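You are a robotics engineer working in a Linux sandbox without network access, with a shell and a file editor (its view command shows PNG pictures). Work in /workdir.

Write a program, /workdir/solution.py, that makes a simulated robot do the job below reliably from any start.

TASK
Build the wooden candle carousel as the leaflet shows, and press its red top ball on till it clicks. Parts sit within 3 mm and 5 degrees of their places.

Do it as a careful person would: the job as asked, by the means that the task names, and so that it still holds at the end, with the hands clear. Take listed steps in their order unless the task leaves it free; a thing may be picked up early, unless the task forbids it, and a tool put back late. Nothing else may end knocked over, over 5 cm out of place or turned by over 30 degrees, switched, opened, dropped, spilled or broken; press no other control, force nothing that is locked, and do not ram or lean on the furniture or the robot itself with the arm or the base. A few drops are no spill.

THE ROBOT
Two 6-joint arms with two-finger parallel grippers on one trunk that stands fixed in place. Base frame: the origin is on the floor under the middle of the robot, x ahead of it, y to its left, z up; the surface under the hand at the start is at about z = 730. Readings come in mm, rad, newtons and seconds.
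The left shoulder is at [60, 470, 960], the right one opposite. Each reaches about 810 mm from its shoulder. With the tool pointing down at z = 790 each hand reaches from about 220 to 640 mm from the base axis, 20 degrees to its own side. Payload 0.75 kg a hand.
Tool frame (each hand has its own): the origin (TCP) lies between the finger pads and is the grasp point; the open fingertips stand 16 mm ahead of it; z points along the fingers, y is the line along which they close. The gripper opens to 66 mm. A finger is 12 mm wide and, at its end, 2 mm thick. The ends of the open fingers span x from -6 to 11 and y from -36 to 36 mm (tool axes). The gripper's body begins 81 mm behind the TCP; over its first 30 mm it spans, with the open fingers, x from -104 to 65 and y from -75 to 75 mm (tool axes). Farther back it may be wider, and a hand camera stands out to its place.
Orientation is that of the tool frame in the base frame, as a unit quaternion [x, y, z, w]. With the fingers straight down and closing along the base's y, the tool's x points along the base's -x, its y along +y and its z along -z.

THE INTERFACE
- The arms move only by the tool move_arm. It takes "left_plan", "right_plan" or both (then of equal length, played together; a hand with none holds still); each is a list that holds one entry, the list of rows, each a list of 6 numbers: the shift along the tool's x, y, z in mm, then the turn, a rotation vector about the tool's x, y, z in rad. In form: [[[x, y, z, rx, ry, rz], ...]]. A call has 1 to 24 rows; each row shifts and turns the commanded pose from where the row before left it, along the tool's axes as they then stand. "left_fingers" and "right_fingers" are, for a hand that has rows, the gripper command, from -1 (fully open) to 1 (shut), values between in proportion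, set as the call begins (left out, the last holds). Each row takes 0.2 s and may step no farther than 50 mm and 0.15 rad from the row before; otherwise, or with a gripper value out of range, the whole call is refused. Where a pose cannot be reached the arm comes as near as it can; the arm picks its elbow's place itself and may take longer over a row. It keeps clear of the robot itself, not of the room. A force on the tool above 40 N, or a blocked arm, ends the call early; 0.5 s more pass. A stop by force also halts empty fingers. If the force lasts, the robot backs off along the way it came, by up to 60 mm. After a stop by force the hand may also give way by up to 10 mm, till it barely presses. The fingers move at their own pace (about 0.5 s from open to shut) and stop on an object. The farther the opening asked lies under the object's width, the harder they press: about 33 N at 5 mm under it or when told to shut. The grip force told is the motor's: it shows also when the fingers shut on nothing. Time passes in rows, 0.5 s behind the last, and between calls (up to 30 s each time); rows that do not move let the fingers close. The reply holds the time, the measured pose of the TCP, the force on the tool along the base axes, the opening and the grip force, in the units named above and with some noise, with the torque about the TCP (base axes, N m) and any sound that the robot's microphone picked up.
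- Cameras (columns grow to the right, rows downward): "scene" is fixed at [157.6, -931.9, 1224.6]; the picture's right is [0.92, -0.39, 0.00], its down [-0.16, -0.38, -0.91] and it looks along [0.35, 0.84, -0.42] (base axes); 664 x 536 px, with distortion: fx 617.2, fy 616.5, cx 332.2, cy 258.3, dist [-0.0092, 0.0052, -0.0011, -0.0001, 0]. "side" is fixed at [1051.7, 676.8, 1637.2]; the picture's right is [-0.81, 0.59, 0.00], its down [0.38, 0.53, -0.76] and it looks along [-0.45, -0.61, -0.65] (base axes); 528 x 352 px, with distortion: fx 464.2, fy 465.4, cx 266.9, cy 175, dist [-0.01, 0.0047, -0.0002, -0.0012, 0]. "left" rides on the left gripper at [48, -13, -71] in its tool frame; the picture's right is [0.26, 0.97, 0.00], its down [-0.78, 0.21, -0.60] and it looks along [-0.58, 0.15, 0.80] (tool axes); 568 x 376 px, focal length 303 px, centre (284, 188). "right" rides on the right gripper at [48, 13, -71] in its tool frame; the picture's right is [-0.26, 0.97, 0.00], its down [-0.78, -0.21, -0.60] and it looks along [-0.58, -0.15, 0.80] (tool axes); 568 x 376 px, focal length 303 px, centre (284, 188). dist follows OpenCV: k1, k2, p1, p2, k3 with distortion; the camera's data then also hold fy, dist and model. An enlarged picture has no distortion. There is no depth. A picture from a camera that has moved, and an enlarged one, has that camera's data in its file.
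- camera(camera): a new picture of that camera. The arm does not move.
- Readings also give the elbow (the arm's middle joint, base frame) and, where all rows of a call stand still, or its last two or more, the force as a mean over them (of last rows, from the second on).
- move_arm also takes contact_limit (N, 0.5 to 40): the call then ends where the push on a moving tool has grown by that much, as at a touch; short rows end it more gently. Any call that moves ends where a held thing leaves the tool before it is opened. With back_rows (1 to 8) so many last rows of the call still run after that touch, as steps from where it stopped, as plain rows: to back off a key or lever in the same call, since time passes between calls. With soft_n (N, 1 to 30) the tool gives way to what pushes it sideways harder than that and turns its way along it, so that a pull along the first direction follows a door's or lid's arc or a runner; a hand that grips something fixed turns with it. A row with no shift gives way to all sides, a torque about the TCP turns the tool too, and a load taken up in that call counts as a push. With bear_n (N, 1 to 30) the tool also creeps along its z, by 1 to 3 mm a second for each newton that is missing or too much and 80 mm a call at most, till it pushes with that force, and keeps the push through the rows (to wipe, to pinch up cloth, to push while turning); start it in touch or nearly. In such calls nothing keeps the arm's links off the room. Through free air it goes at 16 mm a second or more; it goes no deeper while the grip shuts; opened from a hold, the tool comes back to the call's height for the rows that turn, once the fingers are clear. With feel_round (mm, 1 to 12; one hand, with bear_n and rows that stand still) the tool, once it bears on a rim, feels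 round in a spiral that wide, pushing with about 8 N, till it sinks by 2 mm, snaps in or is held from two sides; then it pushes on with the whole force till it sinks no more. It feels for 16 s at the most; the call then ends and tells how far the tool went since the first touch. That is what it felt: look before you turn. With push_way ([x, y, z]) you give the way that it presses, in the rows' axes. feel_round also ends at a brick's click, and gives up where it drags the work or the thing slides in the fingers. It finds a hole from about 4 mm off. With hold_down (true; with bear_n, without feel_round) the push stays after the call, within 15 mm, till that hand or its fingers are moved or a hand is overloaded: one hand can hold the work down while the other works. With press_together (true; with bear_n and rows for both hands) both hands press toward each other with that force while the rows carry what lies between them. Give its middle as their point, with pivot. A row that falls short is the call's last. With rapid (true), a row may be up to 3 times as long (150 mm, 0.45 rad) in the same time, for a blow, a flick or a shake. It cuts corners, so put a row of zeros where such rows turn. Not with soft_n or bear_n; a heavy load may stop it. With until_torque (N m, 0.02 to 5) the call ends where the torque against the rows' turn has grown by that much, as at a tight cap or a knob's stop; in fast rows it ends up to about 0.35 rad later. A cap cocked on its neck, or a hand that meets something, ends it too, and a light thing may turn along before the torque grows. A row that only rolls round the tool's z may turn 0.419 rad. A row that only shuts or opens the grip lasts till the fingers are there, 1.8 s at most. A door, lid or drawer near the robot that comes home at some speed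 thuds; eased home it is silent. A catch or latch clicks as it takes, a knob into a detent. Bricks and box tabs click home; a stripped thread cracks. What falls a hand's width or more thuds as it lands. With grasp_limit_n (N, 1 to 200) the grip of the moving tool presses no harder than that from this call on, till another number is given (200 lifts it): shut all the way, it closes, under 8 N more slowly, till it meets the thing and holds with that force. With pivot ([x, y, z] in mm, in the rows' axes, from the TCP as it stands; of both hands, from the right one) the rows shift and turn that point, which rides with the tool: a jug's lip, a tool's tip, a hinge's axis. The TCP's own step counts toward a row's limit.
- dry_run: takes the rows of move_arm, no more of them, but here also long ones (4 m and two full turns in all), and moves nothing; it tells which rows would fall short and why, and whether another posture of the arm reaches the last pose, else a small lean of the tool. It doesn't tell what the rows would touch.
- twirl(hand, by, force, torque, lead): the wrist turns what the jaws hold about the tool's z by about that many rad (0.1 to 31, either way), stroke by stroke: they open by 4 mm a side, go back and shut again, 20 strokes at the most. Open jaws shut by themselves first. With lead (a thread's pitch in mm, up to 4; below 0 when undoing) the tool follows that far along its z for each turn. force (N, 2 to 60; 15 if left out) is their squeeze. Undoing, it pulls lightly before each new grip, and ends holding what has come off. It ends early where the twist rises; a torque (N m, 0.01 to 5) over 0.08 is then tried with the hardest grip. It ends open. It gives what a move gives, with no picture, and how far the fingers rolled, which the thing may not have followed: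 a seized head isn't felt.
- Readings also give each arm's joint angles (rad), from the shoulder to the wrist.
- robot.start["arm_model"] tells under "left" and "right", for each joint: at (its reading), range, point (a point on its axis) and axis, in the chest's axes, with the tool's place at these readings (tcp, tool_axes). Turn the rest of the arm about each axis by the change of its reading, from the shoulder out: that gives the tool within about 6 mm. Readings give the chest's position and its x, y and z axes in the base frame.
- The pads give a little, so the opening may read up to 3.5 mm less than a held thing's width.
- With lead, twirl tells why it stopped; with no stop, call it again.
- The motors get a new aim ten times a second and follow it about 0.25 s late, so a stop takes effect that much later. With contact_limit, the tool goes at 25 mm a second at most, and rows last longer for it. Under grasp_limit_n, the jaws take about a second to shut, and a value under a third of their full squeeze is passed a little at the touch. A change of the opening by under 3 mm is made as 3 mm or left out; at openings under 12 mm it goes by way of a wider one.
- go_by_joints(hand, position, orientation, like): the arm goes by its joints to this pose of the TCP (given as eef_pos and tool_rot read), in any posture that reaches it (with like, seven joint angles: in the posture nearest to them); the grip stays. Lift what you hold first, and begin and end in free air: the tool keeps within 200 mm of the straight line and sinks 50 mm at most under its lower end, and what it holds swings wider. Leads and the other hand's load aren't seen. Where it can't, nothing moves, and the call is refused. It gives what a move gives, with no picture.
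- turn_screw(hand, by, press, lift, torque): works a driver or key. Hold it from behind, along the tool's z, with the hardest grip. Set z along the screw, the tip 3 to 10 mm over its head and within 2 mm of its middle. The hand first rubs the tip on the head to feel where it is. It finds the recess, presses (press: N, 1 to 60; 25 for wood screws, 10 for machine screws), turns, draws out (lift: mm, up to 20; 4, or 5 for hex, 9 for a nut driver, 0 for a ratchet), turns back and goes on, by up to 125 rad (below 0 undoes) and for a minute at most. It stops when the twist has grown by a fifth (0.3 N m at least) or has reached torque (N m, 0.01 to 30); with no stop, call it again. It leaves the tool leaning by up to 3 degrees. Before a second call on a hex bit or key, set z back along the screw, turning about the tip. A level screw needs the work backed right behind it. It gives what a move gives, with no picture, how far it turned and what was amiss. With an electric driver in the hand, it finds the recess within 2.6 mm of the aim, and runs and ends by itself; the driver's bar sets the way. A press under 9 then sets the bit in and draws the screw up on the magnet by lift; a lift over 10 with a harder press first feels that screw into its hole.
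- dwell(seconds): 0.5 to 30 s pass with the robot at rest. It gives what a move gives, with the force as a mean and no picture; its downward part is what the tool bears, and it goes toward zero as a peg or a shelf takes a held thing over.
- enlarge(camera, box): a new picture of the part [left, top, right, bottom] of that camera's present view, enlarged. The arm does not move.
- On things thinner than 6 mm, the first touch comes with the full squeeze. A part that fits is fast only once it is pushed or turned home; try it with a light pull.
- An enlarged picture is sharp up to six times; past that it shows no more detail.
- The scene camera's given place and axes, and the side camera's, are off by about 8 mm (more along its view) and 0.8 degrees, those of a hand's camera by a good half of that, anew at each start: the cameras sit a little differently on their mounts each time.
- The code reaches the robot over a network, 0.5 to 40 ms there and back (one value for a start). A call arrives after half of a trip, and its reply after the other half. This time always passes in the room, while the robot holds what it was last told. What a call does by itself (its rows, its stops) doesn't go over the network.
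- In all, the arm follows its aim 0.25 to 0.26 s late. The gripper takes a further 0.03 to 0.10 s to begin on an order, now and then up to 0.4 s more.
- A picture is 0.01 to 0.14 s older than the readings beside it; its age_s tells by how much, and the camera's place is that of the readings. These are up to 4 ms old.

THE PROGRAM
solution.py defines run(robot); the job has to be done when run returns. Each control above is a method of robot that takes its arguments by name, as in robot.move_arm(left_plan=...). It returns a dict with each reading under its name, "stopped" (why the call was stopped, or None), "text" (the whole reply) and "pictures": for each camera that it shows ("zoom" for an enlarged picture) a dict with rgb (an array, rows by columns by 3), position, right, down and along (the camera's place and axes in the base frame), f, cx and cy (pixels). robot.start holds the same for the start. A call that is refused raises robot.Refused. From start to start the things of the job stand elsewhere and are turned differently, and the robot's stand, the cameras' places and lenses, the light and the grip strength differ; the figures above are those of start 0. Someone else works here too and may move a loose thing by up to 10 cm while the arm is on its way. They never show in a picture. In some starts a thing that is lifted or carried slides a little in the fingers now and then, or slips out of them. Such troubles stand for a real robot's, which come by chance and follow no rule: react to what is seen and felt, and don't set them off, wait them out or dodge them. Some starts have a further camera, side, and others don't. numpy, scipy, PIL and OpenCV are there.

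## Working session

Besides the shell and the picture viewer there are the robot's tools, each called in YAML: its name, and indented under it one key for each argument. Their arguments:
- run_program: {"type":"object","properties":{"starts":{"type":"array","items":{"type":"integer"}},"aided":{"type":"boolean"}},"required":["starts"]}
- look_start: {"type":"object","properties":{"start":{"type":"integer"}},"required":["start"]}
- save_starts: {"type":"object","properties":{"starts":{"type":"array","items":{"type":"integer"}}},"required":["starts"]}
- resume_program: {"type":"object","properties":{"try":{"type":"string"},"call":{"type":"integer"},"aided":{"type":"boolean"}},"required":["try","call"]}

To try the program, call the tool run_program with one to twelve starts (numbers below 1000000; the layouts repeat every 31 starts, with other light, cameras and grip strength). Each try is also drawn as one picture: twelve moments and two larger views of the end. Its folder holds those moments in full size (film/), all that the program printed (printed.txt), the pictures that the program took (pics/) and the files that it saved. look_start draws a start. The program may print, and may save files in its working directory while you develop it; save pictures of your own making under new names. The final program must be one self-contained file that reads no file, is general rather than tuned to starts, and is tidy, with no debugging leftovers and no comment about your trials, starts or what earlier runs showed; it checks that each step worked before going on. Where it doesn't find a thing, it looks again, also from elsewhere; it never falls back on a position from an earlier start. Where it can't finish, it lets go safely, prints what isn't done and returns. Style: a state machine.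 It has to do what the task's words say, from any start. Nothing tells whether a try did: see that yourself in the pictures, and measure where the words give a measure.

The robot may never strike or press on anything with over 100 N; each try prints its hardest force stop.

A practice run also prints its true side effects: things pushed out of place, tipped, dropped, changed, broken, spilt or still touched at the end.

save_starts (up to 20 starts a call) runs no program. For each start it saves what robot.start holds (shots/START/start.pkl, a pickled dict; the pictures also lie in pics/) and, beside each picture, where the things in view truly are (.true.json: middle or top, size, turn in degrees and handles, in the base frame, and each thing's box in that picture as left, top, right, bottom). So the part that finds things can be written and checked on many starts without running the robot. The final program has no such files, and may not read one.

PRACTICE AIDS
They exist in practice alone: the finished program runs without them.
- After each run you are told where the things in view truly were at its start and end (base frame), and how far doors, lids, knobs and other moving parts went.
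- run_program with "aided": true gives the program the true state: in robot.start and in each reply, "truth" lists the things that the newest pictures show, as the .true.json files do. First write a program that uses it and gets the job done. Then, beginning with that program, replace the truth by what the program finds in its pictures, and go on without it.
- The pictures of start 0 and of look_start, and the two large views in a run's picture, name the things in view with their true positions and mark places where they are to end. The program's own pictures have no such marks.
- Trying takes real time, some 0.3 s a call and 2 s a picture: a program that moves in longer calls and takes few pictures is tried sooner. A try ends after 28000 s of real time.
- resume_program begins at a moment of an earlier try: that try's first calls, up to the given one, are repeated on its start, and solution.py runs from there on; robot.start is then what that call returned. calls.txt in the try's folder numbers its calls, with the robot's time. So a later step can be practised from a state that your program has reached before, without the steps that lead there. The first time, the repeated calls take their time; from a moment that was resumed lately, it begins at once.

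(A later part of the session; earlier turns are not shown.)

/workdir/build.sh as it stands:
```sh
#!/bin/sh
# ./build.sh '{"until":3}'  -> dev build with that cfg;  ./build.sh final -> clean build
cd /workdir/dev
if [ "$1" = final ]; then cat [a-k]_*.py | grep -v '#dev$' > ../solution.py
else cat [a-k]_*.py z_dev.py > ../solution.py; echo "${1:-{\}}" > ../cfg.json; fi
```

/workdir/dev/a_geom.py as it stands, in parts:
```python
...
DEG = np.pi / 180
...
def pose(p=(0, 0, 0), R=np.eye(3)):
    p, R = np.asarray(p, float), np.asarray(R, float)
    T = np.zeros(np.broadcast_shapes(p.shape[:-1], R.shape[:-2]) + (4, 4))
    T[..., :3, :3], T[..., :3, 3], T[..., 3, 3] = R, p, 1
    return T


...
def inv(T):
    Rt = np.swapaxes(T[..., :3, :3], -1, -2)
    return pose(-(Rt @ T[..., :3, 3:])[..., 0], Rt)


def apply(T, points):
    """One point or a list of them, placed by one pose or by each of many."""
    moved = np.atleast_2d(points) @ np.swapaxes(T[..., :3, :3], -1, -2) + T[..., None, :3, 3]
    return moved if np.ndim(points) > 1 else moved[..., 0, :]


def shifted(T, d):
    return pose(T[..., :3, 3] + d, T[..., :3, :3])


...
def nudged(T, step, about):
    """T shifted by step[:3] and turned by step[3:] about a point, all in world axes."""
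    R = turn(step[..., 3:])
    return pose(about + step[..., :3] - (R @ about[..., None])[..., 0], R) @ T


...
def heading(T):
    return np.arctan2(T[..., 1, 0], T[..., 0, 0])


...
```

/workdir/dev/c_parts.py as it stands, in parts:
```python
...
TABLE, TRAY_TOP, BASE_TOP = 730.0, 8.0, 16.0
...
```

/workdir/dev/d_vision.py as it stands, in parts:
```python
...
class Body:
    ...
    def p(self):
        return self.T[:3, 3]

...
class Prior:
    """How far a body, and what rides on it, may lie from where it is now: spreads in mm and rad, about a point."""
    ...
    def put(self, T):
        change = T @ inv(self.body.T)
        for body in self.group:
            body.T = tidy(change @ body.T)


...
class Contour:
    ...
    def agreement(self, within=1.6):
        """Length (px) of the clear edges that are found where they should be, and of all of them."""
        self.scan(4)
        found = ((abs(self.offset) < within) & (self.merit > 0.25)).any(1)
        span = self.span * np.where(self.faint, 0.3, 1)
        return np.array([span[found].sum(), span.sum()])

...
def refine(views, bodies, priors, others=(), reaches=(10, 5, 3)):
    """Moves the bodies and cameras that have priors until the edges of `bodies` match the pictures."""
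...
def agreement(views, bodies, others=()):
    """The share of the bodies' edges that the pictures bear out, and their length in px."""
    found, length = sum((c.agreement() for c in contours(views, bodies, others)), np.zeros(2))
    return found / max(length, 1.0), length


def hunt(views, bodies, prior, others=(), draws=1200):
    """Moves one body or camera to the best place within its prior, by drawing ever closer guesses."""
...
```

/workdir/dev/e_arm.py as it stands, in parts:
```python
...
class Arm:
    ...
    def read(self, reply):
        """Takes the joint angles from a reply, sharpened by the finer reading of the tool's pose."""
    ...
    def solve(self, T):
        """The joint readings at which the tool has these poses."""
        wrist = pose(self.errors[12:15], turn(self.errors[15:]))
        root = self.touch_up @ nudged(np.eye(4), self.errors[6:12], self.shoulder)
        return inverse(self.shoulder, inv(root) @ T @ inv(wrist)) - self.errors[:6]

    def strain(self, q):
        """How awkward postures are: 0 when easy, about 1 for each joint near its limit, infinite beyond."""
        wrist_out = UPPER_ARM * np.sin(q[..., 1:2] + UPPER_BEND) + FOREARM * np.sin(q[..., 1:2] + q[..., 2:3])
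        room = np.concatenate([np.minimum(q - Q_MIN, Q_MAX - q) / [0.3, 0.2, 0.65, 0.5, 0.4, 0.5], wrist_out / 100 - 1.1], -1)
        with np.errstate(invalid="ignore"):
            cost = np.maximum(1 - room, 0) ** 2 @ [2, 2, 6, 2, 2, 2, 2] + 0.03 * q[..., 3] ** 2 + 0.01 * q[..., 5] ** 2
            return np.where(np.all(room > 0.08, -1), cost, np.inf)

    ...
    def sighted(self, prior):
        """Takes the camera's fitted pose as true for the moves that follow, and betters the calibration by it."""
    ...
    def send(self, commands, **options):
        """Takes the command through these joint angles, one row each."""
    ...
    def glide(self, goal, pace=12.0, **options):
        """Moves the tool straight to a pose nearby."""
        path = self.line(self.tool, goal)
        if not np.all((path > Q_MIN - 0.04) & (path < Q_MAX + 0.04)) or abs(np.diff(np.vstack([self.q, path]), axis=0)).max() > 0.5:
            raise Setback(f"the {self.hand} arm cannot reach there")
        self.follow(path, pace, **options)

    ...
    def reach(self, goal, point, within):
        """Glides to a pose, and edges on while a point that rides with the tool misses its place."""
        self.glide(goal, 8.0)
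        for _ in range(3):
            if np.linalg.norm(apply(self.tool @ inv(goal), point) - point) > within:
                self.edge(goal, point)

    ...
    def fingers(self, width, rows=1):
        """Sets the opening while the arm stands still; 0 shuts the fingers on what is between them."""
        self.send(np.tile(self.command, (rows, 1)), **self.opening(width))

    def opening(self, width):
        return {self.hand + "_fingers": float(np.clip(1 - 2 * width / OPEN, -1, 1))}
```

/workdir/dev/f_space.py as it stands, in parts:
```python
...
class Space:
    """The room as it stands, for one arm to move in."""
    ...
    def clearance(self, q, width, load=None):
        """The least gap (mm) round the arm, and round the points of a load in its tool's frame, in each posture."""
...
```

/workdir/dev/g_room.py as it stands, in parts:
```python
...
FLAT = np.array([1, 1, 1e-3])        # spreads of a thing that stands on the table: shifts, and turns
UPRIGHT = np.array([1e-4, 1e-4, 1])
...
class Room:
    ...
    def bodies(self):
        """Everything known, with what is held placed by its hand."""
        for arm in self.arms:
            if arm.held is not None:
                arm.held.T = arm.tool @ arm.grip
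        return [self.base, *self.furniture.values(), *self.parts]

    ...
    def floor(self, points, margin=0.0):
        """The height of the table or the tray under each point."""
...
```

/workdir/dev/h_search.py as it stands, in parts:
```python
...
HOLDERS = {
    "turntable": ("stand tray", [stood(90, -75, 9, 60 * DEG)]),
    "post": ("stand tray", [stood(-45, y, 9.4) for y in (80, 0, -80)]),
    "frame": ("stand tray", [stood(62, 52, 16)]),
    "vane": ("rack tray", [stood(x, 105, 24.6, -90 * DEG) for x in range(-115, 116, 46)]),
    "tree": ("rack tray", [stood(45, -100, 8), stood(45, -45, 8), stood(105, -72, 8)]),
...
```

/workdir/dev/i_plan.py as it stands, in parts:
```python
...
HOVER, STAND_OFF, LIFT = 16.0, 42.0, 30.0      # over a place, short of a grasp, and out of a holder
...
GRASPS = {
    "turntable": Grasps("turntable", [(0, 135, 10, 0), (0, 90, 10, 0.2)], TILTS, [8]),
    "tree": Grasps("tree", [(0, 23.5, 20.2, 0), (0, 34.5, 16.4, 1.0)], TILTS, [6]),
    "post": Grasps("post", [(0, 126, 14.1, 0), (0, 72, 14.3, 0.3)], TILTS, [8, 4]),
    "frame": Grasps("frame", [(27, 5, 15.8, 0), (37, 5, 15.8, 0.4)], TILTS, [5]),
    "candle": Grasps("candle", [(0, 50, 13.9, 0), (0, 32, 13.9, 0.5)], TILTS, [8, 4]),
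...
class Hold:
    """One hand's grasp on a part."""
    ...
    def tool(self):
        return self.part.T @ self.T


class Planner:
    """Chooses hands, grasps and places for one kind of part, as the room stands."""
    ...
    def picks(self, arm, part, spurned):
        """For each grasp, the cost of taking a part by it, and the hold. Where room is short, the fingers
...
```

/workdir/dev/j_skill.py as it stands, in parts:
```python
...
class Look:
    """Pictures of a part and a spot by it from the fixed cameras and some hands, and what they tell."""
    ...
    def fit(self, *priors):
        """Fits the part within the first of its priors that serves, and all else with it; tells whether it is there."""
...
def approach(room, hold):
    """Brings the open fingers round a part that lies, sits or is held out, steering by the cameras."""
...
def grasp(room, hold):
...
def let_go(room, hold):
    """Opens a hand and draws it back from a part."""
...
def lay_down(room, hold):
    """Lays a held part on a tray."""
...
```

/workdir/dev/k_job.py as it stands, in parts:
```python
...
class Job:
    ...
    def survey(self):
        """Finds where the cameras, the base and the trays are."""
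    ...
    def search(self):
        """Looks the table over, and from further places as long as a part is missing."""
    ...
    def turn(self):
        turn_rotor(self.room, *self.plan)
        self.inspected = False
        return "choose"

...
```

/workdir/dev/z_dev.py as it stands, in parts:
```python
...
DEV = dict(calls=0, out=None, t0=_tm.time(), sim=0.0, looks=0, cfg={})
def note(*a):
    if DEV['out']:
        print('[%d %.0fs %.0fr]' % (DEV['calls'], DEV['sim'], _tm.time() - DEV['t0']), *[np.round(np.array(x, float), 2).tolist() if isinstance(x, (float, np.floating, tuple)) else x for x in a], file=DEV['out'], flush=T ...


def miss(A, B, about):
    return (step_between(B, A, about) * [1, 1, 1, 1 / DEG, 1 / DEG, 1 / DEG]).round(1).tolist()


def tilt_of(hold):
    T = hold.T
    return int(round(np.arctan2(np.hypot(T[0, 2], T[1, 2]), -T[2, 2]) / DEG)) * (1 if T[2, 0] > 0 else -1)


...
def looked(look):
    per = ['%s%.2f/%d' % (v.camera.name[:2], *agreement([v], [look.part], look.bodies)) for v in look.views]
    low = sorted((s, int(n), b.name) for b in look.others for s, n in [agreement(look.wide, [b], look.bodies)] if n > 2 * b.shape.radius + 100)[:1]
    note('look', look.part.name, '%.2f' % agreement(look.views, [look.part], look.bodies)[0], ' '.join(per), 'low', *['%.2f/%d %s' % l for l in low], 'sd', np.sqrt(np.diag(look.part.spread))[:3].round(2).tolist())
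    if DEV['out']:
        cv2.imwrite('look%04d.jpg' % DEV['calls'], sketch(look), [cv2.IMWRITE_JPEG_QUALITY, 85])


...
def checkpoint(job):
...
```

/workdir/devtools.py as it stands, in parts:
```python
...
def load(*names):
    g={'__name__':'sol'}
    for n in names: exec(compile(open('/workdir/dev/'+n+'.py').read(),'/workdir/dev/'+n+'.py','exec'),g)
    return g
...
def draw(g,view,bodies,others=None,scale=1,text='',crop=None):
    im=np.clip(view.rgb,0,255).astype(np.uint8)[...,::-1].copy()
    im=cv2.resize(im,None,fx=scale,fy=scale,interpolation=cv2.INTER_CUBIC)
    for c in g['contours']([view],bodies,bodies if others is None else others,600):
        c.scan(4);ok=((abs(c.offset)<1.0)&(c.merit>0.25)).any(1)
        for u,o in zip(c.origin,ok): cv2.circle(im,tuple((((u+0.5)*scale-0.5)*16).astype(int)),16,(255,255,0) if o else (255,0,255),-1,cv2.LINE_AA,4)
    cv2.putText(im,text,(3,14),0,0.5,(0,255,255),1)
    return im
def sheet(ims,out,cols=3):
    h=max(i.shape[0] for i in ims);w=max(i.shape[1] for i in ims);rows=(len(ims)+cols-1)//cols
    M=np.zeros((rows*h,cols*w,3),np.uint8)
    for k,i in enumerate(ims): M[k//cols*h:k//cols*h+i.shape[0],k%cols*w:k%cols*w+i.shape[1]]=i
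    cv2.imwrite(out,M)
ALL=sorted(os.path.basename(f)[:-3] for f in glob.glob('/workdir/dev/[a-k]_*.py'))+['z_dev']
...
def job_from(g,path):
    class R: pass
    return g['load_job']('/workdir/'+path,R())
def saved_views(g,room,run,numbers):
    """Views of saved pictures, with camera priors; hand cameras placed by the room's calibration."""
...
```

```bash
cd /workdir && cat > tmp/c1.py <<'EOF'
from devtools import *
g=load(*ALL);globals().update(g)
job=job_from(g,'runs/024_start0/ck0829_choose.pkl');room=job.room
print(room.base.p, heading(room.base.T)/DEG)
for b in room.parts: print(b.name, apply(inv(room.base.T),b.p).round(0), bool(b.place), end='; ')
print()
pl=Planner(room,'candle');G=pl.grasps
print([room.seat(p)[:3,3] for p in pl.places])
for arm in room.arms:
    seat=room.seat(pl.places[0]);tools=seat@G.turns@G.T[:,None]
    sp=Space(room,arm,[],False)
    ways = [tools @ pose(-back * Z) for back in (0, 15, STAND_OFF)] + [shifted(tools, share * 29 * Z) for share in (0.4, 1)]
    q=arm.solve(np.array(ways));st=arm.strain(q).max(0)
    ok=np.isfinite(st);print(arm.hand,'reachable',ok.sum(),'of',ok.size,'min strain',st.min())
    rows=[]
    for i,k in zip(*np.nonzero(ok)):
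        gaps=[sp.clearance(q[w,i,k],G.width[i]+12) for w in range(5)]
        gaps7=[sp.clearance(q[w,i,k],G.width[i]+6) for w in range(5)]
        rows.append((min(gaps),min(gaps7),st[i,k],tilt_of(Hold(arm,room.parts[0],0,0)) if 0 else np.degrees(np.arccos(-G.T[i][2,2]))*np.sign(G.T[i][2,0]),G.T[i][2,3],k*15,*gaps))
    rows.sort(reverse=True);print(np.array(rows[:10]).round(1))
EOF
./py tmp/c1.py
```

```text
[ 535.02 -140.27  730.  ] -0.590325383587748
turntable [-0. -0. 18.] True; post [58.  0. 19.] True; post [-29.  51.  19.] True; post [-29. -51.  19.] True; frame [ -0.   0. 153.] True; vane [-95. 358.  24.] False; vane [-48. 358.  24.] False; vane [ -2. 359.  24.] False; vane [ 44. 360.  25.] False; vane [ 90. 361.  24.] False; tree [ 13. -23.  36.] True; tree [13. 23. 36.] True; candle [-127. -164.    8.] False; candle [ 37. -66.  16.] True; candle [-75.   0.  16.] True; ball [-43. 181.   8.] False; vane [-182.  336.   12.] False; tree [-26.  -0.  36.] True; hub [-150.  167.    8.] False; 
[array([573.19, -75.71, 746.25])]
left reachable 0 of 1440 min strain inf
[]
right reachable 296 of 1440 min strain 0.0010674375621175698
[[ -2.3  -1.2   0.6 -75.   56.5  15.   -2.3  -1.2  -1.3  -0.6   0.9]
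 [ -3.8  -2.5   0.6 -75.   55.5  15.   -3.8  -0.7  -0.4  -2.6  -0.9]
 [ -4.   -4.3   0.2 -75.   55.5   0.    0.1  -4.   -3.    0.1   0.2]
 [ -4.3  -4.3   0.1  60.   33.  180.   -4.   -4.2  -2.5  -4.3  -4.3]
 [ -4.5  -4.5   0.2 -75.   56.5   0.   -1.2  -4.5  -2.8   0.4   0.2]
 [ -4.6  -5.    0.3 -60.   59.  345.   -3.9  -4.6  -4.6  -4.   -4.4]
 [ -4.7  -5.3   0.8  60.   35.  165.   -4.5  -4.6  -3.9  -4.7  -4.4]
 [ -4.7  -4.1   0.8 -75.   38.5  15.   -4.7  -2.6  -4.1  -3.7  -0.8]
 [ -4.7  -5.2   0.9  60.   33.  165.   -4.2  -4.5  -4.7  -4.5  -4.3]
 [ -4.8  -4.8   0.1  60.   53.  195.   -4.7  -4.4   4.7  -3.4  -4.8]]
```

```bash
cd /workdir && sed -n 1,290p dev/d_vision.py | grep -n "^def \|^class \|    def \|^[A-Z_, ]* = " ; sed -n '/^class Prior/,/^def contours/p' dev/d_vision.py | head -60; grep -n "plan vane\|at grasp\|width\|look vane" runs/022_start3/log.txt | head -12 | cut -c1-150
```

```text
5:GONE, FOUND, SURE = 0.35, 0.5, 0.68      # shares of a thing's edges that the pictures bear out
6:RING = np.array([polar(1.02, a) for a in np.arange(14) * np.pi / 7])
9:class Body:
12:    def __init__(self, name, shape, T):
18:    def p(self):
22:    def up(self):
26:    def middle(self):
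30:class Prior:
33:    def __init__(self, body, shift, tilt, about=None, axes=np.eye(3), riders=()):
38:    def put(self, T):
44:def rises(v, low, high):
48:def suits(rgb, paint):
70:class View:
73:    def __init__(self, picture, camera, spheres=np.zeros((0, 4))):
88:    def project(self, points):
93:    def rays(self, uv):
97:    def on_level(self, uv, z):
101:    def covers(self, body):
107:    def cell(self, uv, depth):
112:    def paint(self, paint):
117:    def edge_distance(self):
132:class Contour:
135:    def __init__(self, view, body, others=(), count=300):
158:    def __len__(self):
161:    def scan(self, reach):
186:    def match(self, spread):
195:    def slopes(self, points, about):
203:    def agreement(self, within=1.6):
210:    def rate(self, poses, spread):
226:def contours(views, bodies, others, count=300):
231:def refine(views, bodies, priors, others=(), reaches=(10, 5, 3)):
249:                J = np.zeros((len(miss), len(info)))
263:def agreement(views, bodies, others=()):
269:def hunt(views, bodies, prior, others=(), draws=1200):
class Prior:
    """How far a body, and what rides on it, may lie from where it is now: spreads in mm and rad, about a point."""

    def __init__(self, body, shift, tilt, about=None, axes=np.eye(3), riders=()):
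        self.body, self.T, self.group = body, body.T.copy(), [body, *riders]
        self.about = np.array(body.middle if about is None else about)
        self.root = np.kron(np.eye(2), axes) * np.r_[shift * np.ones(3), tilt * np.ones(3)]

    def put(self, T):
        change = T @ inv(self.body.T)
        for body in self.group:
            body.T = tidy(change @ body.T)


def rises(v, low, high):
    return np.clip((v - low) / (high - low), 0, 1)


def suits(rgb, paint):
    """How well each colour suits a paint, from 0 to 1."""
    r, g, b = np.moveaxis(rgb, -1, 0) + 2.0
    top, gr, bg = np.maximum(np.maximum(r, g), b), g / r, b / g
    if paint == WOOD:
        return rises(top, 45, 75) * rises(gr, 0.55, 0.66) * rises(gr, 1.1, 1.02) * np.maximum(rises(bg, 0.95, 0.87), rises(g, 225, 245))
    if paint == PALE:
        return rises(r, 150, 190) * rises(b / r, 0.47, 0.55) * rises(b / r, 0.8, 0.72)
    if paint == BRASS:
        return rises(top, 25, 45) * rises(bg, 0.9, 0.75) * rises(gr, 0.35, 0.5)
    if paint == WHITE:
        return rises(top, 70, 110) * rises(b / r, 0.6, 0.72)
    if paint == BLACK:
        return rises(top, 105, 70) * rises(b / r, 0.5, 0.65) * rises(gr, 1.4, 1.25)
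    if paint == GREEN:
        return rises(gr, 1.1, 1.35) * rises(bg, 0.95, 0.82)
    if paint == RED:
        glare = rises(gr, 0.74, 0.66) * rises(bg, 0.88, 0.95)
        return np.maximum(rises(gr, 0.58, 0.47) * rises(bg, 0.62, 0.78), glare) * rises(r, 35, 55)
    return np.ones_like(top)


class View:
    """One picture, the camera (a Body: x right, y down, z ahead) that took it, and the spheres in its way."""

    def __init__(self, picture, camera, spheres=np.zeros((0, 4))):
        self.camera, self.f = camera, picture["f"]
        self.centre = np.array([picture["cx"], picture["cy"]]) - 0.5
        self.rgb = cv2.GaussianBlur(np.asarray(picture["rgb"], np.float32), (0, 0), 0.9)
        self.size = np.array(self.rgb.shape[1::-1])
        self._edge_distance, self._paint = None, {}
        self.screen = np.full(self.rgb.shape[:2], np.inf, np.float32)
        rays = spheres[:, :3] - camera.p
        far = np.linalg.norm(rays, axis=1)
        opening = np.arcsin(np.minimum((spheres[:, 3] + 1.2) / far, 1))
        for k in np.argsort(-far):
            if opening[k] < 1 and angle_between(rays[k], camera.up) + opening[k] < 1.5:
                rim = camera.p + apply(pose(R=swing(Z, rays[k])), RING * np.tan(opening[k]) + Z) * far[k]
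                cv2.fillConvexPoly(self.screen, self.project(rim)[0].round().astype(np.int32), float(rays[k] @ camera.up))

    def project(self, points):
        local = (points - self.camera.p) @ self.camera.T[:3, :3]
2:[813 0s 769r] plan vane 1.34 left -15 0.0
4:[818 816s 778r] look vane 0.88 si0.87/443 le0.87/399 le0.89/659 others 0.84 sd [0.12, 0.69, 0.61]
5:[820 820s 780r] at grasp [0.2, -0.3, -0.5, -0.1, -0.1, -0.0]
6:[821 821s 782r] width 10.9 of 12.2
7:[826 824s 788r] look vane 0.90 si0.92/326 le0.90/446 le0.88/439 others 0.82 sd [0.23, 0.89, 0.65]
11:[835 838s 810r] look vane 0.79 sc0.80/571 si0.79/254 le0.81/451 le0.84/668 ri0.78/120 ri0.52/214 others 0.87 sd [0.33, 0.31, 0.13]
16:[843 843s 819r] look vane 0.74 sc0.85/618 le0.69/448 le0.74/542 ri0.67/233 ri0.65/372 others 0.89 sd [0.25, 0.31, 0.11]
19:[849 847s 831r] look vane 0.76 sc0.88/612 le0.82/441 le0.69/474 ri0.74/190 ri0.54/330 others 0.88 sd [0.28, 0.31, 0.12]
22:[855 850s 853r] look vane 0.83 sc0.92/574 le0.87/453 le0.79/464 ri0.83/188 ri0.68/355 others 0.89 sd [0.26, 0.3, 0.11]
24:[863 856s 870r] look vane 0.86 sc0.93/717 si0.71/176 le0.85/418 le0.93/639 ri0.81/294 ri0.79/574 others 0.88 sd [0.24, 0.28, 0.11]
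27:[863 856s 873r] plan vane 1.37 left -30 0.0
29:[868 867s 885r] look vane 0.88 sc0.93/522 si0.88/391 le0.85/370 le0.85/632 others 0.87 sd [0.08, 0.39, 0.18]
```

```bash
cd /workdir && cat > tmp/x_rack.py <<'EOF'
job.survey(); job.search(); job.state='choose'; checkpoint(job)
arm=room.arms[0]; tray=room.furniture['rack tray']
def measure(part, slot, tag):
    room.bodies()
    look=Look(room,[arm],part,part.p)
    riders=[p for p in room.parts if p is not part and room.floor(p.p[None])[0]>TABLE+4 and np.linalg.norm(p.p-tray.p)<220]
    edge=apply(tray.T,[0,-130,0])
    pr=Prior(tray,[2,2,1],[0.04,0.02,0.015],edge,riders=riders)
    hunt(look.wide,pr.group,pr,look.bodies,1600); refine(look.views,pr.group,[pr],look.bodies,(10,5))
    pp=Prior(part,2,0.04); hunt(look.wide,[part],pp,look.bodies,800); refine(look.views,[part],[pp],look.bodies,(10,5))
    refine(look.views,look.others+[part],look.cameras+[Prior(tray,[2,2,1],[0.04,0.02,0.015],edge,riders=riders),Prior(part,2,0.04)],look.bodies,(8,4,3))
    looked(look)
    for a,c in look.hands.items():
        a.sighted(c)
        if a.held is part: a.hold.T=inv(part.T)@a.tool
    note('M',tag,'vane in slot',miss(np.eye(4),inv(tray.T@slot)@part.T,np.zeros(3)),'tray at slot',miss(np.eye(4),inv(tray0@slot)@tray.T@slot,np.zeros(3)))
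    return (inv(tray0@slot)@tray.T@slot)[2,3]
vanes=sorted([p for p in room.parts if p.name=='vane' and p.up[2]>0.98],key=lambda p:p.p[0])
G=GRASPS['vane']
for part,(x,force) in zip(vanes,[(25,200),(5,200),(15,200),(25,3),(5,200),(25,200)]):
    pl=Planner.__new__(Planner); pl.room,pl.kind,pl.grasps=room,'vane',G
    def spot(h): return apply(h.T,h.pad)[0]
    c,hold=min([(c+abs(tilt_of(h)+30)/30+h.pad[2]/5,h) for c,h in pl.picks(arm,part,()) if abs(spot(h)-x)<1],key=first)
    note('PICK',x,force,tilt_of(hold),c)
    slot=min(HOLDERS['vane'][1],key=lambda T:np.linalg.norm((tray.T@T)[:3,3]-part.p)); tray0=tray.T.copy()
    approach(room,hold)
    measure(part,slot,'open')
    arm.send(np.tile(arm.command,(8,1)),left_fingers=1.0,grasp_limit_n=force)
    arm.hold=hold
    measure(part,slot,'shut')
    start=arm.tool; up=0
    for h in (5,10,15,20):
        arm.glide(shifted(start,h*Z),4.0)
        up=measure(part,slot,'up%d'%h)
        if up>6: break
    if up>6:
        arm.glide(start,4.0,free=False); measure(part,slot,'down'); let_go(room,hold)
    else:
        arm.glide(shifted(start,30*Z),10.0); lay_down(room,hold)
    arm.send(np.tile(arm.command,(1,1)),grasp_limit_n=200)
EOF
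./build.sh '{"script":"tmp/x_rack.py"}'
```

```text
(no output)
```

run_program:
  starts: [17,3]

```text
start 17: the program ran to its end; ended at 269 s after 280 calls; force stops 0; side effects: none; picture: runs/025_start17/film.png
truly, at the start (base frame, mm): carousel base middle [535.0, 0.0, 744.0], turned -90.0 degrees; carousel turntable middle [605.0, -327.0, 829.0], turned -90.0 degrees; little fir tree middle [560.0, 207.0, 767.0], turned -90.0 degrees; turned post middle [470.0, -172.0, 811.0], turned -90.0 degrees; small red candle middle [405.0, -172.0, 773.0], turned -90.0 degrees; little fir tree middle [560.0, 152.0, 767.0], turned -90.0 degrees; turned post middle [470.0, -252.0, 811.0], turned -90.0 degrees; small red candle middle [405.0, -252.0, 773.0], turned -90.0 degrees; little fir tree middle [620.0, 180.0, 767.0], turned -90.0 degrees; turned post middle [470.0, -332.0, 811.0], turned -90.0 degrees; small red candle middle [405.0, -332.0, 773.0], turned -90.0 degrees; three-armed top frame middle [592.0, -200.0, 751.0], turned -90.0 degrees; vane hub middle [364.0, 121.0, 746.0], turned 121.0 degrees; wooden vane middle [400.0, 310.0, 756.0], turned -90.0 degrees; wooden vane middle [446.0, 310.0, 756.0], turned -90.0 degrees; wooden vane middle [492.0, 310.0, 756.0], turned -90.0 degrees
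truly, at the end (base frame, mm): carousel base middle [535.0, 0.0, 744.0], turned -90.0 degrees; carousel turntable middle [605.0, -327.0, 829.0], turned -90.0 degrees; little fir tree middle [560.0, 207.0, 767.0], turned -90.0 degrees; turned post middle [470.0, -172.0, 811.0], turned -90.0 degrees; small red candle middle [405.0, -172.0, 773.0], turned -90.0 degrees; little fir tree middle [560.0, 152.0, 767.0], turned -90.0 degrees; turned post middle [470.0, -252.0, 811.0], turned -90.0 degrees; small red candle middle [405.0, -252.0, 773.0], turned -90.0 degrees; little fir tree middle [620.0, 180.0, 767.0], turned -90.0 degrees; turned post middle [470.0, -332.0, 811.0], turned -90.0 degrees; small red candle middle [405.0, -332.0, 773.0], turned -90.0 degrees; three-armed top frame middle [592.0, -200.0, 751.0], turned -90.0 degrees; vane hub middle [364.0, 121.0, 746.0], turned 121.0 degrees; wooden vane middle [442.0, 170.0, 744.0], turned 80.0 degrees; wooden vane middle [394.0, 246.0, 742.0], turned 4.0 degrees; wooden vane middle [435.0, 310.0, 744.0], turned 179.0 degrees

start 3: the program ran to its end; ended at 222 s after 233 calls; force stops 0; side effects: cc vane is still touched; picture: runs/025_start3/film.png
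truly, at the start (base frame, mm): carousel base middle [485.0, 0.0, 744.0], turned -90.0 degrees; carousel turntable middle [555.0, -327.0, 829.0], turned -90.0 degrees; little fir tree middle [510.0, 207.0, 767.0], turned -90.0 degrees; turned post middle [420.0, -172.0, 811.0], turned -90.0 degrees; small red candle middle [355.0, -172.0, 773.0], turned -90.0 degrees; little fir tree middle [304.0, 161.0, 759.0], turned -178.0 degrees; turned post middle [420.0, -252.0, 811.0], turned -90.0 degrees; small red candle middle [355.0, -252.0, 773.0], turned -90.0 degrees; little fir tree middle [641.0, 178.0, 750.0], turned 151.0 degrees; turned post middle [420.0, -332.0, 811.0], turned -90.0 degrees; small red candle middle [355.0, -332.0, 773.0], turned -90.0 degrees; three-armed top frame middle [542.0, -200.0, 751.0], turned -90.0 degrees; vane hub middle [370.0, 180.0, 747.0], turned -90.0 degrees; wooden vane middle [350.0, 310.0, 756.0], turned -90.0 degrees; wooden vane middle [396.0, 310.0, 756.0], turned -90.0 degrees; wooden vane middle [442.0, 310.0, 756.0], turned -90.0 degrees
truly, at the end (base frame, mm): carousel base middle [485.0, 0.0, 744.0], turned -90.0 degrees; carousel turntable middle [555.0, -327.0, 829.0], turned -90.0 degrees; little fir tree middle [509.0, 207.0, 767.0], turned -90.0 degrees; turned post middle [420.0, -172.0, 811.0], turned -90.0 degrees; small red candle middle [355.0, -172.0, 773.0], turned -90.0 degrees; little fir tree middle [304.0, 161.0, 759.0], turned -178.0 degrees; turned post middle [420.0, -252.0, 811.0], turned -90.0 degrees; small red candle middle [355.0, -252.0, 773.0], turned -90.0 degrees; little fir tree middle [641.0, 178.0, 750.0], turned 151.0 degrees; turned post middle [420.0, -332.0, 811.0],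 turned -90.0 degrees; small red candle middle [355.0, -332.0, 773.0], turned -90.0 degrees; three-armed top frame middle [542.0, -200.0, 751.0], turned -90.0 degrees; vane hub middle [369.0, 180.0, 747.0], turned -90.0 degrees; wooden vane middle [531.0, 157.0, 745.0], turned 162.0 degrees; wooden vane middle [437.0, 233.0, 744.0], turned -22.0 degrees; wooden vane middle [384.0, 311.0, 744.0], turned 180.0 degrees
crashed
```

```bash
cd /workdir && for r in 025_start17 025_start3; do grep "PICK\| M \|at grasp\|Error\|Setback\|said" runs/$r/log.txt | sed -E 's/^\[([0-9]+) [0-9]+s [0-9]+r\]/\1/; s/, / /g; s/vane in slot/v/; s/tray at slot/t/' | cut -c1-130; echo; done
```

```text
60 PICK 25 200 -30 2.85
67 at grasp [0.9 -0.7 -0.2 -0.1 -0.3 -0.1]
71 M open v [-0.5 0.3 0.2 0.8 -0.8 0.1] t [0.2 0.1 0.4 -0.0 0.1 -0.0]
76 M shut v [-0.6 0.4 0.2 0.1 -0.5 0.5] t [0.3 -0.3 0.3 -0.0 0.2 0.0]
81 M up5 v [-0.6 0.4 -5.0 -0.2 -0.3 1.0] t [0.0 -0.5 0.3 0.0 0.2 -0.0]
86 M up10 v [-0.0 0.5 -10.4 -0.7 -1.3 2.1] t [0.2 -0.2 0.2 0.0 0.2 0.0]
91 M up15 v [-1.1 -1.0 -15.5 -0.8 -1.0 1.7] t [0.3 -0.1 0.4 -0.0 0.3 -0.0]
96 M up20 v [-1.9 -0.6 -20.0 -0.8 -1.2 2.1] t [0.5 -0.3 0.0 0.1 0.2 0.1]
106 PICK 5 200 0 5.54
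113 at grasp [0.1 0.3 -0.8 0.1 0.0 0.2]
116 M open v [-1.0 0.5 0.4 0.8 -0.6 -0.1] t [0.1 -0.3 -0.4 0.1 -0.3 0.1]
120 M shut v [-1.0 0.6 0.6 -0.9 0.2 -0.5] t [-0.1 -0.1 -0.2 0.1 -0.3 0.1]
124 M up5 v [-1.2 0.4 -3.4 -0.8 0.1 -0.6] t [-0.1 0.1 -0.1 0.2 -0.3 0.1]
128 M up10 v [-1.3 0.5 -10.0 -0.8 0.3 -0.7] t [-0.2 -0.2 -0.0 0.2 -0.3 0.1]
132 M up15 v [-1.3 -0.1 -15.2 -0.9 -0.0 -0.4] t [-0.1 -0.1 0.0 0.2 -0.3 0.1]
136 M up20 v [-0.1 2.1 -18.6 -0.6 -0.1 -0.8] t [-0.1 -0.1 0.1 0.2 -0.2 0.1]
146 PICK 15 200 -30 3.96
153 at grasp [0.3 0.3 0.1 -0.2 -0.2 0.1]
157 M open v [-0.6 0.2 0.1 1.4 -0.5 -0.1] t [0.2 -0.4 -0.1 -0.2 -0.0 0.1]
161 M shut v [1.4 0.4 1.0 -2.0 0.4 0.2] t [-0.0 0.2 -0.0 -0.1 0.0 -0.0]
166 M up5 v [-0.8 0.4 -3.1 -0.5 0.2 0.1] t [0.2 0.8 0.1 -0.2 0.0 -0.1]
171 M up10 v [-0.7 0.3 -8.9 -0.3 0.1 0.0] t [0.4 0.8 0.1 -0.2 0.0 -0.1]
176 M up15 v [-0.5 0.0 -15.0 -0.3 -0.0 -0.1] t [0.4 0.8 0.2 -0.2 0.1 -0.1]
181 M up20 v [-0.3 -0.5 -19.3 -0.2 -0.1 -0.3] t [0.4 0.8 0.0 -0.2 0.0 -0.1]
190 PICK 25 3 -30 2.82
197 at grasp [-0.1 1.0 -0.6 0.1 0.2 0.2]
201 M open v [-0.7 0.2 -0.1 1.5 -0.5 -0.1] t [-0.1 0.5 -0.0 0.0 -0.1 -0.1]
205 M shut v [1.0 -0.0 0.7 -0.1 -0.1 -0.1] t [-0.2 0.6 -0.2 0.1 -0.1 -0.1]
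209 M up5 v [-0.9 0.0 -4.8 0.5 0.0 0.0] t [0.1 0.6 -0.3 0.0 -0.2 -0.1]
214 M up10 v [-0.8 0.0 -9.6 0.7 -0.4 -0.1] t [-0.1 0.5 -0.1 0.0 -0.1 -0.1]
219 M up15 v [-0.4 0.6 -14.2 1.0 -0.5 -0.1] t [0.0 0.5 -0.2 0.0 -0.2 -0.1]
224 M up20 v [-0.4 0.6 -19.6 1.0 -0.6 0.1] t [-0.0 0.5 -0.2 0.0 -0.1 -0.1]
235 PICK 5 200 0 5.45
244 at grasp [0.4 -0.1 -0.8 -0.0 -0.1 0.2]
247 M open v [-0.7 -0.2 0.1 0.7 -0.6 -0.1] t [-0.0 -0.3 -1.3 -0.1 -0.2 0.0]
251 M shut v [-0.5 0.1 -0.4 -1.5 -0.2 -0.3] t [-0.1 -0.1 -1.4 -0.0 -0.3 -0.0]
255 M up5 v [-1.2 -0.3 -5.3 -1.0 -0.2 -0.3] t [-0.1 -0.1 -0.8 -0.1 -0.1 -0.0]
260 M up10 v [-1.0 0.2 -10.6 -1.2 -0.2 -0.6] t [-0.2 -0.9 -0.7 -0.1 0.0 0.1]
265 M up15 v [-0.8 -0.3 -16.3 -1.3 -0.3 -0.6] t [-0.3 -1.1 -0.5 -0.1 0.1 0.1]
270 M up20 v [-1.0 -0.7 -22.4 -1.6 -0.2 -0.6] t [-0.3 -1.2 -0.3 -0.1 0.1 0.1]

58 PICK 25 200 -30 2.87
65 at grasp [-0.4 0.4 0.3 -0.1 0.2 -0.2]
69 M open v [-0.1 0.1 0.1 0.8 -0.6 0.0] t [0.0 -0.2 -0.2 0.2 -0.1 0.0]
74 M shut v [0.5 0.1 0.4 -0.6 -0.3 0.1] t [-0.0 0.2 -0.2 0.3 -0.1 -0.1]
79 M up5 v [0.7 -0.0 -5.9 -0.5 -0.4 -0.1] t [0.3 0.4 -0.3 0.3 -0.1 -0.1]
84 M up10 v [0.2 -0.1 -10.0 -0.1 -0.3 0.3] t [0.1 0.5 -0.3 0.3 -0.1 -0.1]
89 M up15 v [0.3 -0.4 -14.0 -0.8 0.1 -0.1] t [0.0 0.5 -0.4 0.3 -0.1 -0.1]
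94 M up20 v [-1.0 -0.2 -19.0 -1.0 0.1 0.2] t [0.0 0.5 -0.3 0.4 -0.1 -0.1]
104 PICK 5 200 0 5.4
111 at grasp [-0.4 0.5 -0.0 -0.1 0.2 0.1]
115 M open v [-0.6 0.1 -0.1 0.5 -0.5 -0.1] t [-0.0 -0.0 -0.1 -0.1 0.0 0.0]
120 M shut v [-0.8 0.3 0.1 -1.3 0.1 -0.2] t [-0.3 0.2 -0.3 -0.1 -0.0 0.0]
125 M up5 v [-0.5 -0.0 -5.9 -0.9 0.0 -0.1] t [-0.4 0.2 -0.4 -0.1 -0.0 0.0]
130 M up10 v [-0.4 1.5 -11.4 -1.4 0.1 -0.5] t [-0.3 -0.3 -0.3 -0.1 -0.0 0.1]
135 M up15 v [-1.7 -0.2 -15.9 -0.6 0.0 -0.2] t [-0.3 -0.2 -0.2 -0.1 0.0 0.1]
140 M up20 v [-1.7 -1.3 -21.2 -1.0 0.4 -0.2] t [-0.2 -0.2 -0.3 -0.1 -0.0 0.1]
150 PICK 15 200 -30 3.94
157 at grasp [0.2 -0.6 1.0 0.1 0.1 0.2]
161 M open v [0.3 0.1 0.0 0.5 -0.7 -0.1] t [-0.0 -0.1 -0.3 -0.1 -0.0 0.0]
166 M shut v [0.5 -0.0 0.8 -1.3 0.1 0.1] t [0.0 0.2 -0.2 -0.1 -0.0 -0.0]
171 M up5 v [0.4 -0.4 -4.3 -1.1 0.2 0.2] t [0.2 1.1 -0.2 -0.1 0.0 -0.2]
176 M up10 v [0.3 -0.4 -7.8 -0.5 -0.0 0.4] t [0.3 1.2 -0.2 -0.1 0.0 -0.2]
181 M up15 v [1.0 0.5 -12.6 -0.6 -0.1 0.0] t [0.1 0.7 -0.3 -0.1 -0.0 -0.1]
186 M up20 v [0.6 -1.5 -19.4 -0.8 -0.2 -0.1] t [-0.1 0.8 -0.3 -0.1 0.0 -0.1]
196 PICK 25 3 -30 2.85
203 at grasp [0.4 -0.9 0.6 -0.2 -0.1 -0.1]
207 M open v [-0.2 -0.2 0.2 1.0 -0.5 0.1] t [0.0 -0.0 -0.1 0.0 -0.0 -0.0]
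212 M shut v [-0.3 -0.2 0.4 -0.9 0.1 1.0] t [0.1 0.0 0.0 0.0 -0.0 -0.0]
217 M up5 v [0.1 -0.3 -2.9 -1.0 0.5 1.9] t [0.1 0.4 -0.0 0.0 -0.0 -0.1]
222 M up10 v [0.2 -0.4 -8.7 -0.5 0.6 1.4] t [0.1 0.4 -0.0 0.0 -0.0 -0.1]
227 M up15 v [-1.1 0.4 -14.2 -0.2 0.7 1.2] t [-0.1 0.1 -0.0 0.0 -0.0 0.0]
232 M up20 v [-0.5 -0.8 -18.6 -0.9 0.9 1.6] t [-0.1 0.0 -0.1 0.0 -0.0 0.0]
    raise Setback(f"no room to lay the {part.name} down")
<run_path>.Setback: no room to lay the vane down
```

```bash
cd /workdir && cat > tmp/c2.py <<'EOF'
from devtools import *
g=load(*ALL);globals().update(g)
for ck,nums in (('ck0942_carry',[940,941,942,943]),('ck1101_recover',[1100,1101,1102])):
    job=job_from(g,f'runs/024_start17/{ck}.pkl');room=job.room;arm=room.arms[0];part=arm.held
    print('hold',apply(arm.hold.T,arm.hold.pad),tilt_of(arm.hold),'q',arm.q)
    tray=room.furniture['rack tray'];tray0=tray.T.copy();room.bodies()
    slot=min(HOLDERS['vane'][1],key=lambda T:np.linalg.norm((tray.T@T)[:3,3]-part.p))
    nums=[n for n in range(nums[0]-2,nums[-1]+1) if os.path.exists(f'runs/024_start17/pics/{n:03d}_zoom.json')][-4:]
    views,cams=saved_views(g,room,'024_start17',nums);bodies=room.bodies()
    riders=[p for p in room.parts if p is not part and p.name in('vane','ball') and room.floor(p.p[None])[0]>TABLE+4 and np.linalg.norm(p.p-tray.p)<220]
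    for c in cams:
        if c.body.name=='left': c.body.T=part.T@arm.hold.T@arm.mount; c.T=c.body.T.copy()
    edge=apply(tray.T,[0,-130,0]);best=[]
    for a in (0,.03,.06,.09,.12):
        pr=Prior(tray,[3,3,1],[0.02,0.03,0.02],edge,axes=tray0[:3,:3],riders=riders);pr.put(nudged(tray0,np.r_[0,0,0,a*tray0[:3,0]],edge))
        pr=Prior(tray,[3,3,1],[0.02,0.03,0.02],edge,axes=tray0[:3,:3],riders=riders)
        hunt(views,pr.group,pr,bodies,3000);refine(views,pr.group,[pr],bodies,(10,5));best.append((agreement(views,pr.group,bodies)[0],tray.T))
    pr.put(max(best,key=first)[1]);print([round(b[0],2) for b in best])
    refine(views,pr.group+[part],[Prior(tray,2,.02,edge,riders=riders),Prior(part,2,.03)]+[c for c in cams if c.body.name=='left'],bodies,(8,4,3))
    print('vane in slot',miss(np.eye(4),inv(tray.T@slot)@part.T,np.zeros(3)),'tray at slot',miss(np.eye(4),inv(tray0@slot)@tray.T@slot,np.zeros(3)), 'vane',miss(np.eye(4),inv(tray0@slot)@part.T,np.zeros(3)))
    sheet([draw(g,v,pr.group+[part],bodies) for v in views],f'tmp/{ck}.jpg',2)
EOF
./py tmp/c2.py; ls runs/024_start17/ | grep "ck09[34]\|ck110"
```

```text
hold [24.79  0.02  4.  ] -31 q [-0.46  0.91  1.13  0.46  1.44 -2.13]
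[np.float64(0.75), np.float64(0.75), np.float64(0.79), np.float64(0.74), np.float64(0.64)]
vane in slot [311.2, -255.3, -99.6, -19.9, -2.8, 134.5] tray at slot [-1.0, 0.4, -9.4, -0.2, -2.4, 0.1] vane [314.0, -256.9, -108.5, -17.1, -4.1, 135.1]
hold [25.   0.   4.7] -30 q [-0.43  0.91  1.09 -0.65  0.97  1.47]
ck0942_carry.pkl
ck0942_fit.pkl
ck1101_recover.pkl
ck1102_put_aside.pkl
ck1107_recover.pkl
numpy/linalg/_linalg.py:2431: RuntimeWarning: invalid value encountered in det
  r = _umath_linalg.det(a, signature=signature)
Traceback (most recent call last):
  File "/workdir/tmp/c2.py", line 9, in <module>
    views,cams=saved_views(g,room,'024_start17',nums);bodies=room.bodies()
               ~~~~~~~~~~~^^^^^^^^^^^^^^^^^^^^^^^^^^^
  File "/workdir/devtools.py", line 61, in saved_views
    a.q=g['inverse'](a.shoulder,T@g['inv'](m));a.touch_up=np.eye(4);p=a.camera();cams[name]=p.body;p.body.raw=T[:3,3];priors.append(p)
                                                                      ~~~~~~~~^^
  File "/workdir/dev/e_arm.py", line 157, in camera
    J = self.slopes(self.q, about)
  File "/workdir/dev/e_arm.py", line 124, in slopes
    return step_between(self.model(q, self.errors), varied, about).T / 1e-5
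           ~~~~~~~~~~~~^^^^^^^^^^^^^^^^^^^^^^^^^^^^^^^^^^^^^^^^^^^
  File "/workdir/dev/a_geom.py", line 71, in step_between
    return np.concatenate([shift, rotvec(D[..., :3, :3])], -1)
                                  ~~~~~~^^^^^^^^^^^^^^^^
  File "/workdir/dev/a_geom.py", line 27, in rotvec
    return Rotation.from_matrix(R.reshape(-1, 3, 3)).as_rotvec().reshape(R.shape[:-1])
           ~~~~~~~~~~~~~~~~~~~~^^^^^^^^^^^^^^^^^^^^^
  File "scipy/spatial/transform/_rotation.pyx", line 1159, in scipy.spatial.transform._rotation.Rotation.from_matrix
numpy.linalg.LinAlgError: SVD did not converge
```

```bash
cd /workdir && cat > tmp/x_rack2.py <<'EOF'
src=open('/workdir/tmp/x_rack.py').read()
exec(src[src.index('arm=room.arms[0]'):src.index('vanes=sorted')])
hold=job.plan; part=hold.part
slot=min(HOLDERS['vane'][1],key=lambda T:np.linalg.norm((tray.T@T)[:3,3]-part.p)); tray0=tray.T.copy()
def tell(tag):
    note('H',tag,miss(np.eye(4),inv(slot_w)@arm.tool@arm.grip,np.zeros(3)),'q-q0',((arm.q-q0)*1000).round(0).tolist(),'cmd',((arm.command-c0)*1000).round(0).tolist())
slot_w=tray0@slot
for k in range(5):
    grasp(room,hold) if k==0 else (arm.reach(hold.tool,apply(hold.tool,hold.pad),1.0),arm.fingers(0,4))
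    arm.hold=hold; start=arm.tool; q0,c0=arm.q.copy(),arm.command.copy(); tell('shut')
    arm.glide(shifted(arm.tool, 14 * Z), 4.0); tell('14')
    up=measure(part,slot,'up14')
    if up<4: break
    arm.glide(start,4.0,free=False); measure(part,slot,'down'); arm.hold=None; arm.fingers(hold.opened,3); measure(part,slot,'open')
EOF
./build.sh '{"script":"tmp/x_rack2.py","resume":"runs/024_start17/ck0926_fetch.pkl","forces":1}'
```

```text
(no output)
```

resume_program:
  try: "024_start17"
  call: 926

```text
start 17: the program ran to its end; ended at 892 s after 13 calls; force stops 0; side effects: cc vane is still touched; picture: runs/026_start17/film.png
truly, at the start (base frame, mm): carousel base middle [535.0, 0.0, 744.0], turned -90.0 degrees; carousel turntable middle [605.0, -327.0, 829.0], turned -90.0 degrees; little fir tree middle [560.0, 207.0, 767.0], turned -90.0 degrees; turned post middle [470.0, -172.0, 811.0], turned -90.0 degrees; small red candle middle [405.0, -172.0, 773.0], turned -90.0 degrees; little fir tree middle [560.0, 152.0, 767.0], turned -90.0 degrees; turned post middle [470.0, -252.0, 811.0], turned -90.0 degrees; small red candle middle [405.0, -252.0, 773.0], turned -90.0 degrees; little fir tree middle [620.0, 180.0, 767.0], turned -90.0 degrees; turned post middle [470.0, -332.0, 811.0], turned -90.0 degrees; small red candle middle [405.0, -332.0, 773.0], turned -90.0 degrees; three-armed top frame middle [592.0, -200.0, 751.0], turned -90.0 degrees; vane hub middle [364.0, 121.0, 746.0], turned 121.0 degrees; wooden vane middle [400.0, 310.0, 756.0], turned -90.0 degrees; wooden vane middle [446.0, 310.0, 756.0], turned -90.0 degrees; wooden vane middle [492.0, 310.0, 756.0], turned -90.0 degrees
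truly, at the end (base frame, mm): carousel base middle [535.0, 0.0, 744.0], turned -90.0 degrees; carousel turntable middle [535.0, 0.0, 838.0], turned 151.0 degrees; little fir tree middle [548.0, -22.0, 795.0], turned 48.0 degrees; turned post middle [593.0, 0.0, 821.0], turned -166.0 degrees; small red candle middle [573.0, -64.0, 781.0], turned 46.0 degrees; little fir tree middle [547.0, 23.0, 795.0], turned 122.0 degrees; turned post middle [506.0, 50.0, 820.0], turned 149.0 degrees; small red candle middle [572.0, 66.0, 781.0], turned 166.0 degrees; little fir tree middle [509.0, 0.0, 795.0], turned -132.0 degrees; turned post middle [507.0, -50.0, 820.0], turned -135.0 degrees; small red candle middle [460.0, 0.0, 781.0], turned 106.0 degrees; three-armed top frame middle [550.0, 1.0, 888.0], turned -89.0 degrees; vane hub middle [535.0, 0.0, 911.0], turned -150.0 degrees; wooden vane middle [400.0, 311.0, 756.0], turned -90.0 degrees; wooden vane middle [446.0, 311.0, 756.0], turned -90.0 degrees; wooden vane middle [492.0, 311.0, 756.0], turned -90.0 degrees
```

```bash
cd /workdir; W=200 ./lg 026_start17 0 40; grep -A6 "^\[\?942" runs/024_start17/printed.txt | head; awk 'NR>0' runs/024_start17/moves.txt | wc -l
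```

```text
927 force [-1.1 2.1 2.8] 24.6
932 force [1.1 -1.7 4.3] 24.6
933 force [2.7 -1.3 3.5] 24.6
933 at grasp [-0.1 0.1 -0.3 -0.2 0.1 0.2]
934 force [-5.1 0.6 5.8] 11.3
934 width 11.3 of 12.2
934 H shut [-0.2 0.2 0.8 0.9 -0.5 -0.3] q-q0 [0.0 0.0 0.0 0.0 0.0 0.0] cmd [0.0 0.0 0.0 0.0 0.0 0.0]
935 force [14.3 -6.9 -6.7] 11.2
935 H 14 [-0.1 0.4 -12.8 0.8 -0.4 -0.5] q-q0 [0.0 -27.0 3.0 -3.0 21.0 9.0] cmd [-2.0 -71.0 2.0 -14.0 31.0 17.0]
939 M up14 vane in slot [-0.9 -0.5 -13.6 -0.3 -0.0 1.1] tray at slot [0.5 0.2 0.5 0.2 0.1 0.0]
939 end base [529.4 -1.5 730.0] tilt 0.0 head 0.0
939 end turntable [-0.1 -0.5 18.2] tilt 0.0 head -60.1
939 end post [57.8 -0.2 18.6] tilt 0.1 head -74.8
939 end post [-29.3 50.4 18.4] tilt 0.2 head -119.6
939 end post [-28.8 -50.5 18.5] tilt 0.4 head -45.6
939 end frame [0.0 -0.1 152.9] tilt 0.1 head 0.2
939 end tree [12.6 21.6 35.9] tilt 0.3 head -149.7
939 end tree [12.8 -23.3 36.1] tilt 0.2 head 135.7
939 end tree [-25.8 -0.5 36.1] tilt 0.3 head -43.2
939 end candle [37.2 -65.0 16.2] tilt 0.2 head 135.0
939 end candle [37.3 65.5 16.1] tilt 0.1 head -104.1
939 end candle [-75.2 0.1 15.7] tilt 0.3 head -164.3
939 end hub [-0.4 -0.0 171.9] tilt 0.1 head 150.1
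383
```

```bash
cd /workdir && cat > tmp/x_rack3.py <<'EOF'
src=open('/workdir/tmp/x_rack.py').read()
exec(src[src.index('arm=room.arms[0]'):src.index('vanes=sorted')].replace("note('M',tag,","note('M',tag,'F',arm.F,"))
hold=job.plan; part=hold.part
slot=min(HOLDERS['vane'][1],key=lambda T:np.linalg.norm((tray.T@T)[:3,3]-part.p))
approach(room,hold)
D=np.r_[1,1,1,DEG,DEG,DEG]
def off(e):
    e=np.array(e,float)*D; return pose(e[:3],turn(e[3:]))
cases=DEV['cfg']['cases']
for force,e,d in cases:
    arm.F=(force,e,d).__repr__().replace(' ','')
    tray0=tray.T.copy(); T0=part.T.copy(); pad=apply(hold.T,hold.pad)
    about=lambda x: pose(pad)@off(x)@pose(-pad)
    keep=hold.T.copy()
    goal=T0@about(e)@hold.T
    arm.glide(goal@pose(-6*Z),8.0); arm.reach(goal,apply(goal,hold.pad),0.8)
    arm.send(np.tile(arm.command,(4 if force>100 else 8,1)),left_fingers=1.0,grasp_limit_n=force)
    start=arm.tool; hold.T=inv(T0)@start; arm.hold=hold
    arm.glide(shifted(T0@about(d)@hold.T,9*Z),4.0)
    measure(part,slot,'up9')
    arm.glide(start,4.0,free=False); arm.hold=None
    arm.send(np.tile(arm.command,(3,1)),grasp_limit_n=200,**arm.opening(hold.opened))
    hold.T=keep; part.T=T0; tray.T=tray0
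    arm.F=''; tray0=tray.T.copy()
    look=Look(room,[arm],part,part.p); pr=Prior(tray,2*FLAT,0.01*UPRIGHT,riders=[p for p in room.parts if p.name=='vane' and p.up[2]>.98 and p is not part and not p.place])
    refine(look.views,pr.group,[pr],look.bodies,(10,5)); look.fit(Prior(part,2,0.03))
EOF
python3 - <<'EOF' 2>/dev/null || true
EOF
Z='[0,0,0,0,0,0]'
./build.sh '{"script":"tmp/x_rack3.py","resume":"runs/024_start17/ck0926_fetch.pkl","cases":[[200,[0,0,0,2,0,0],'$Z'],[200,[0,0,0,-2,0,0],'$Z'],[200,[0,0,0,0,0,3],'$Z'],[200,[0,0,0,0,0,-3],'$Z'],[200,[0,0,-1.5,0,0,0],'$Z'],[200,[0,1.5,0,0,0,0],'$Z'],[200,[0,-1.5,0,0,0,0],'$Z'],[200,'$Z',[2.5,0,0,0,0,0]],[200,'$Z',[-2.5,0,0,0,0,0]],[200,'$Z',[0,2.5,0,0,0,0]],[200,'$Z',[0,-2.5,0,0,0,0]],[200,'$Z',[0,0,0,0,2,0]],[200,'$Z',[0,0,0,0,-2,0]],[200,'$Z',[0,0,0,2,0,0]],[200,'$Z',[0,0,0,-2,0,0]]]}'
```

```text
(no output)
```

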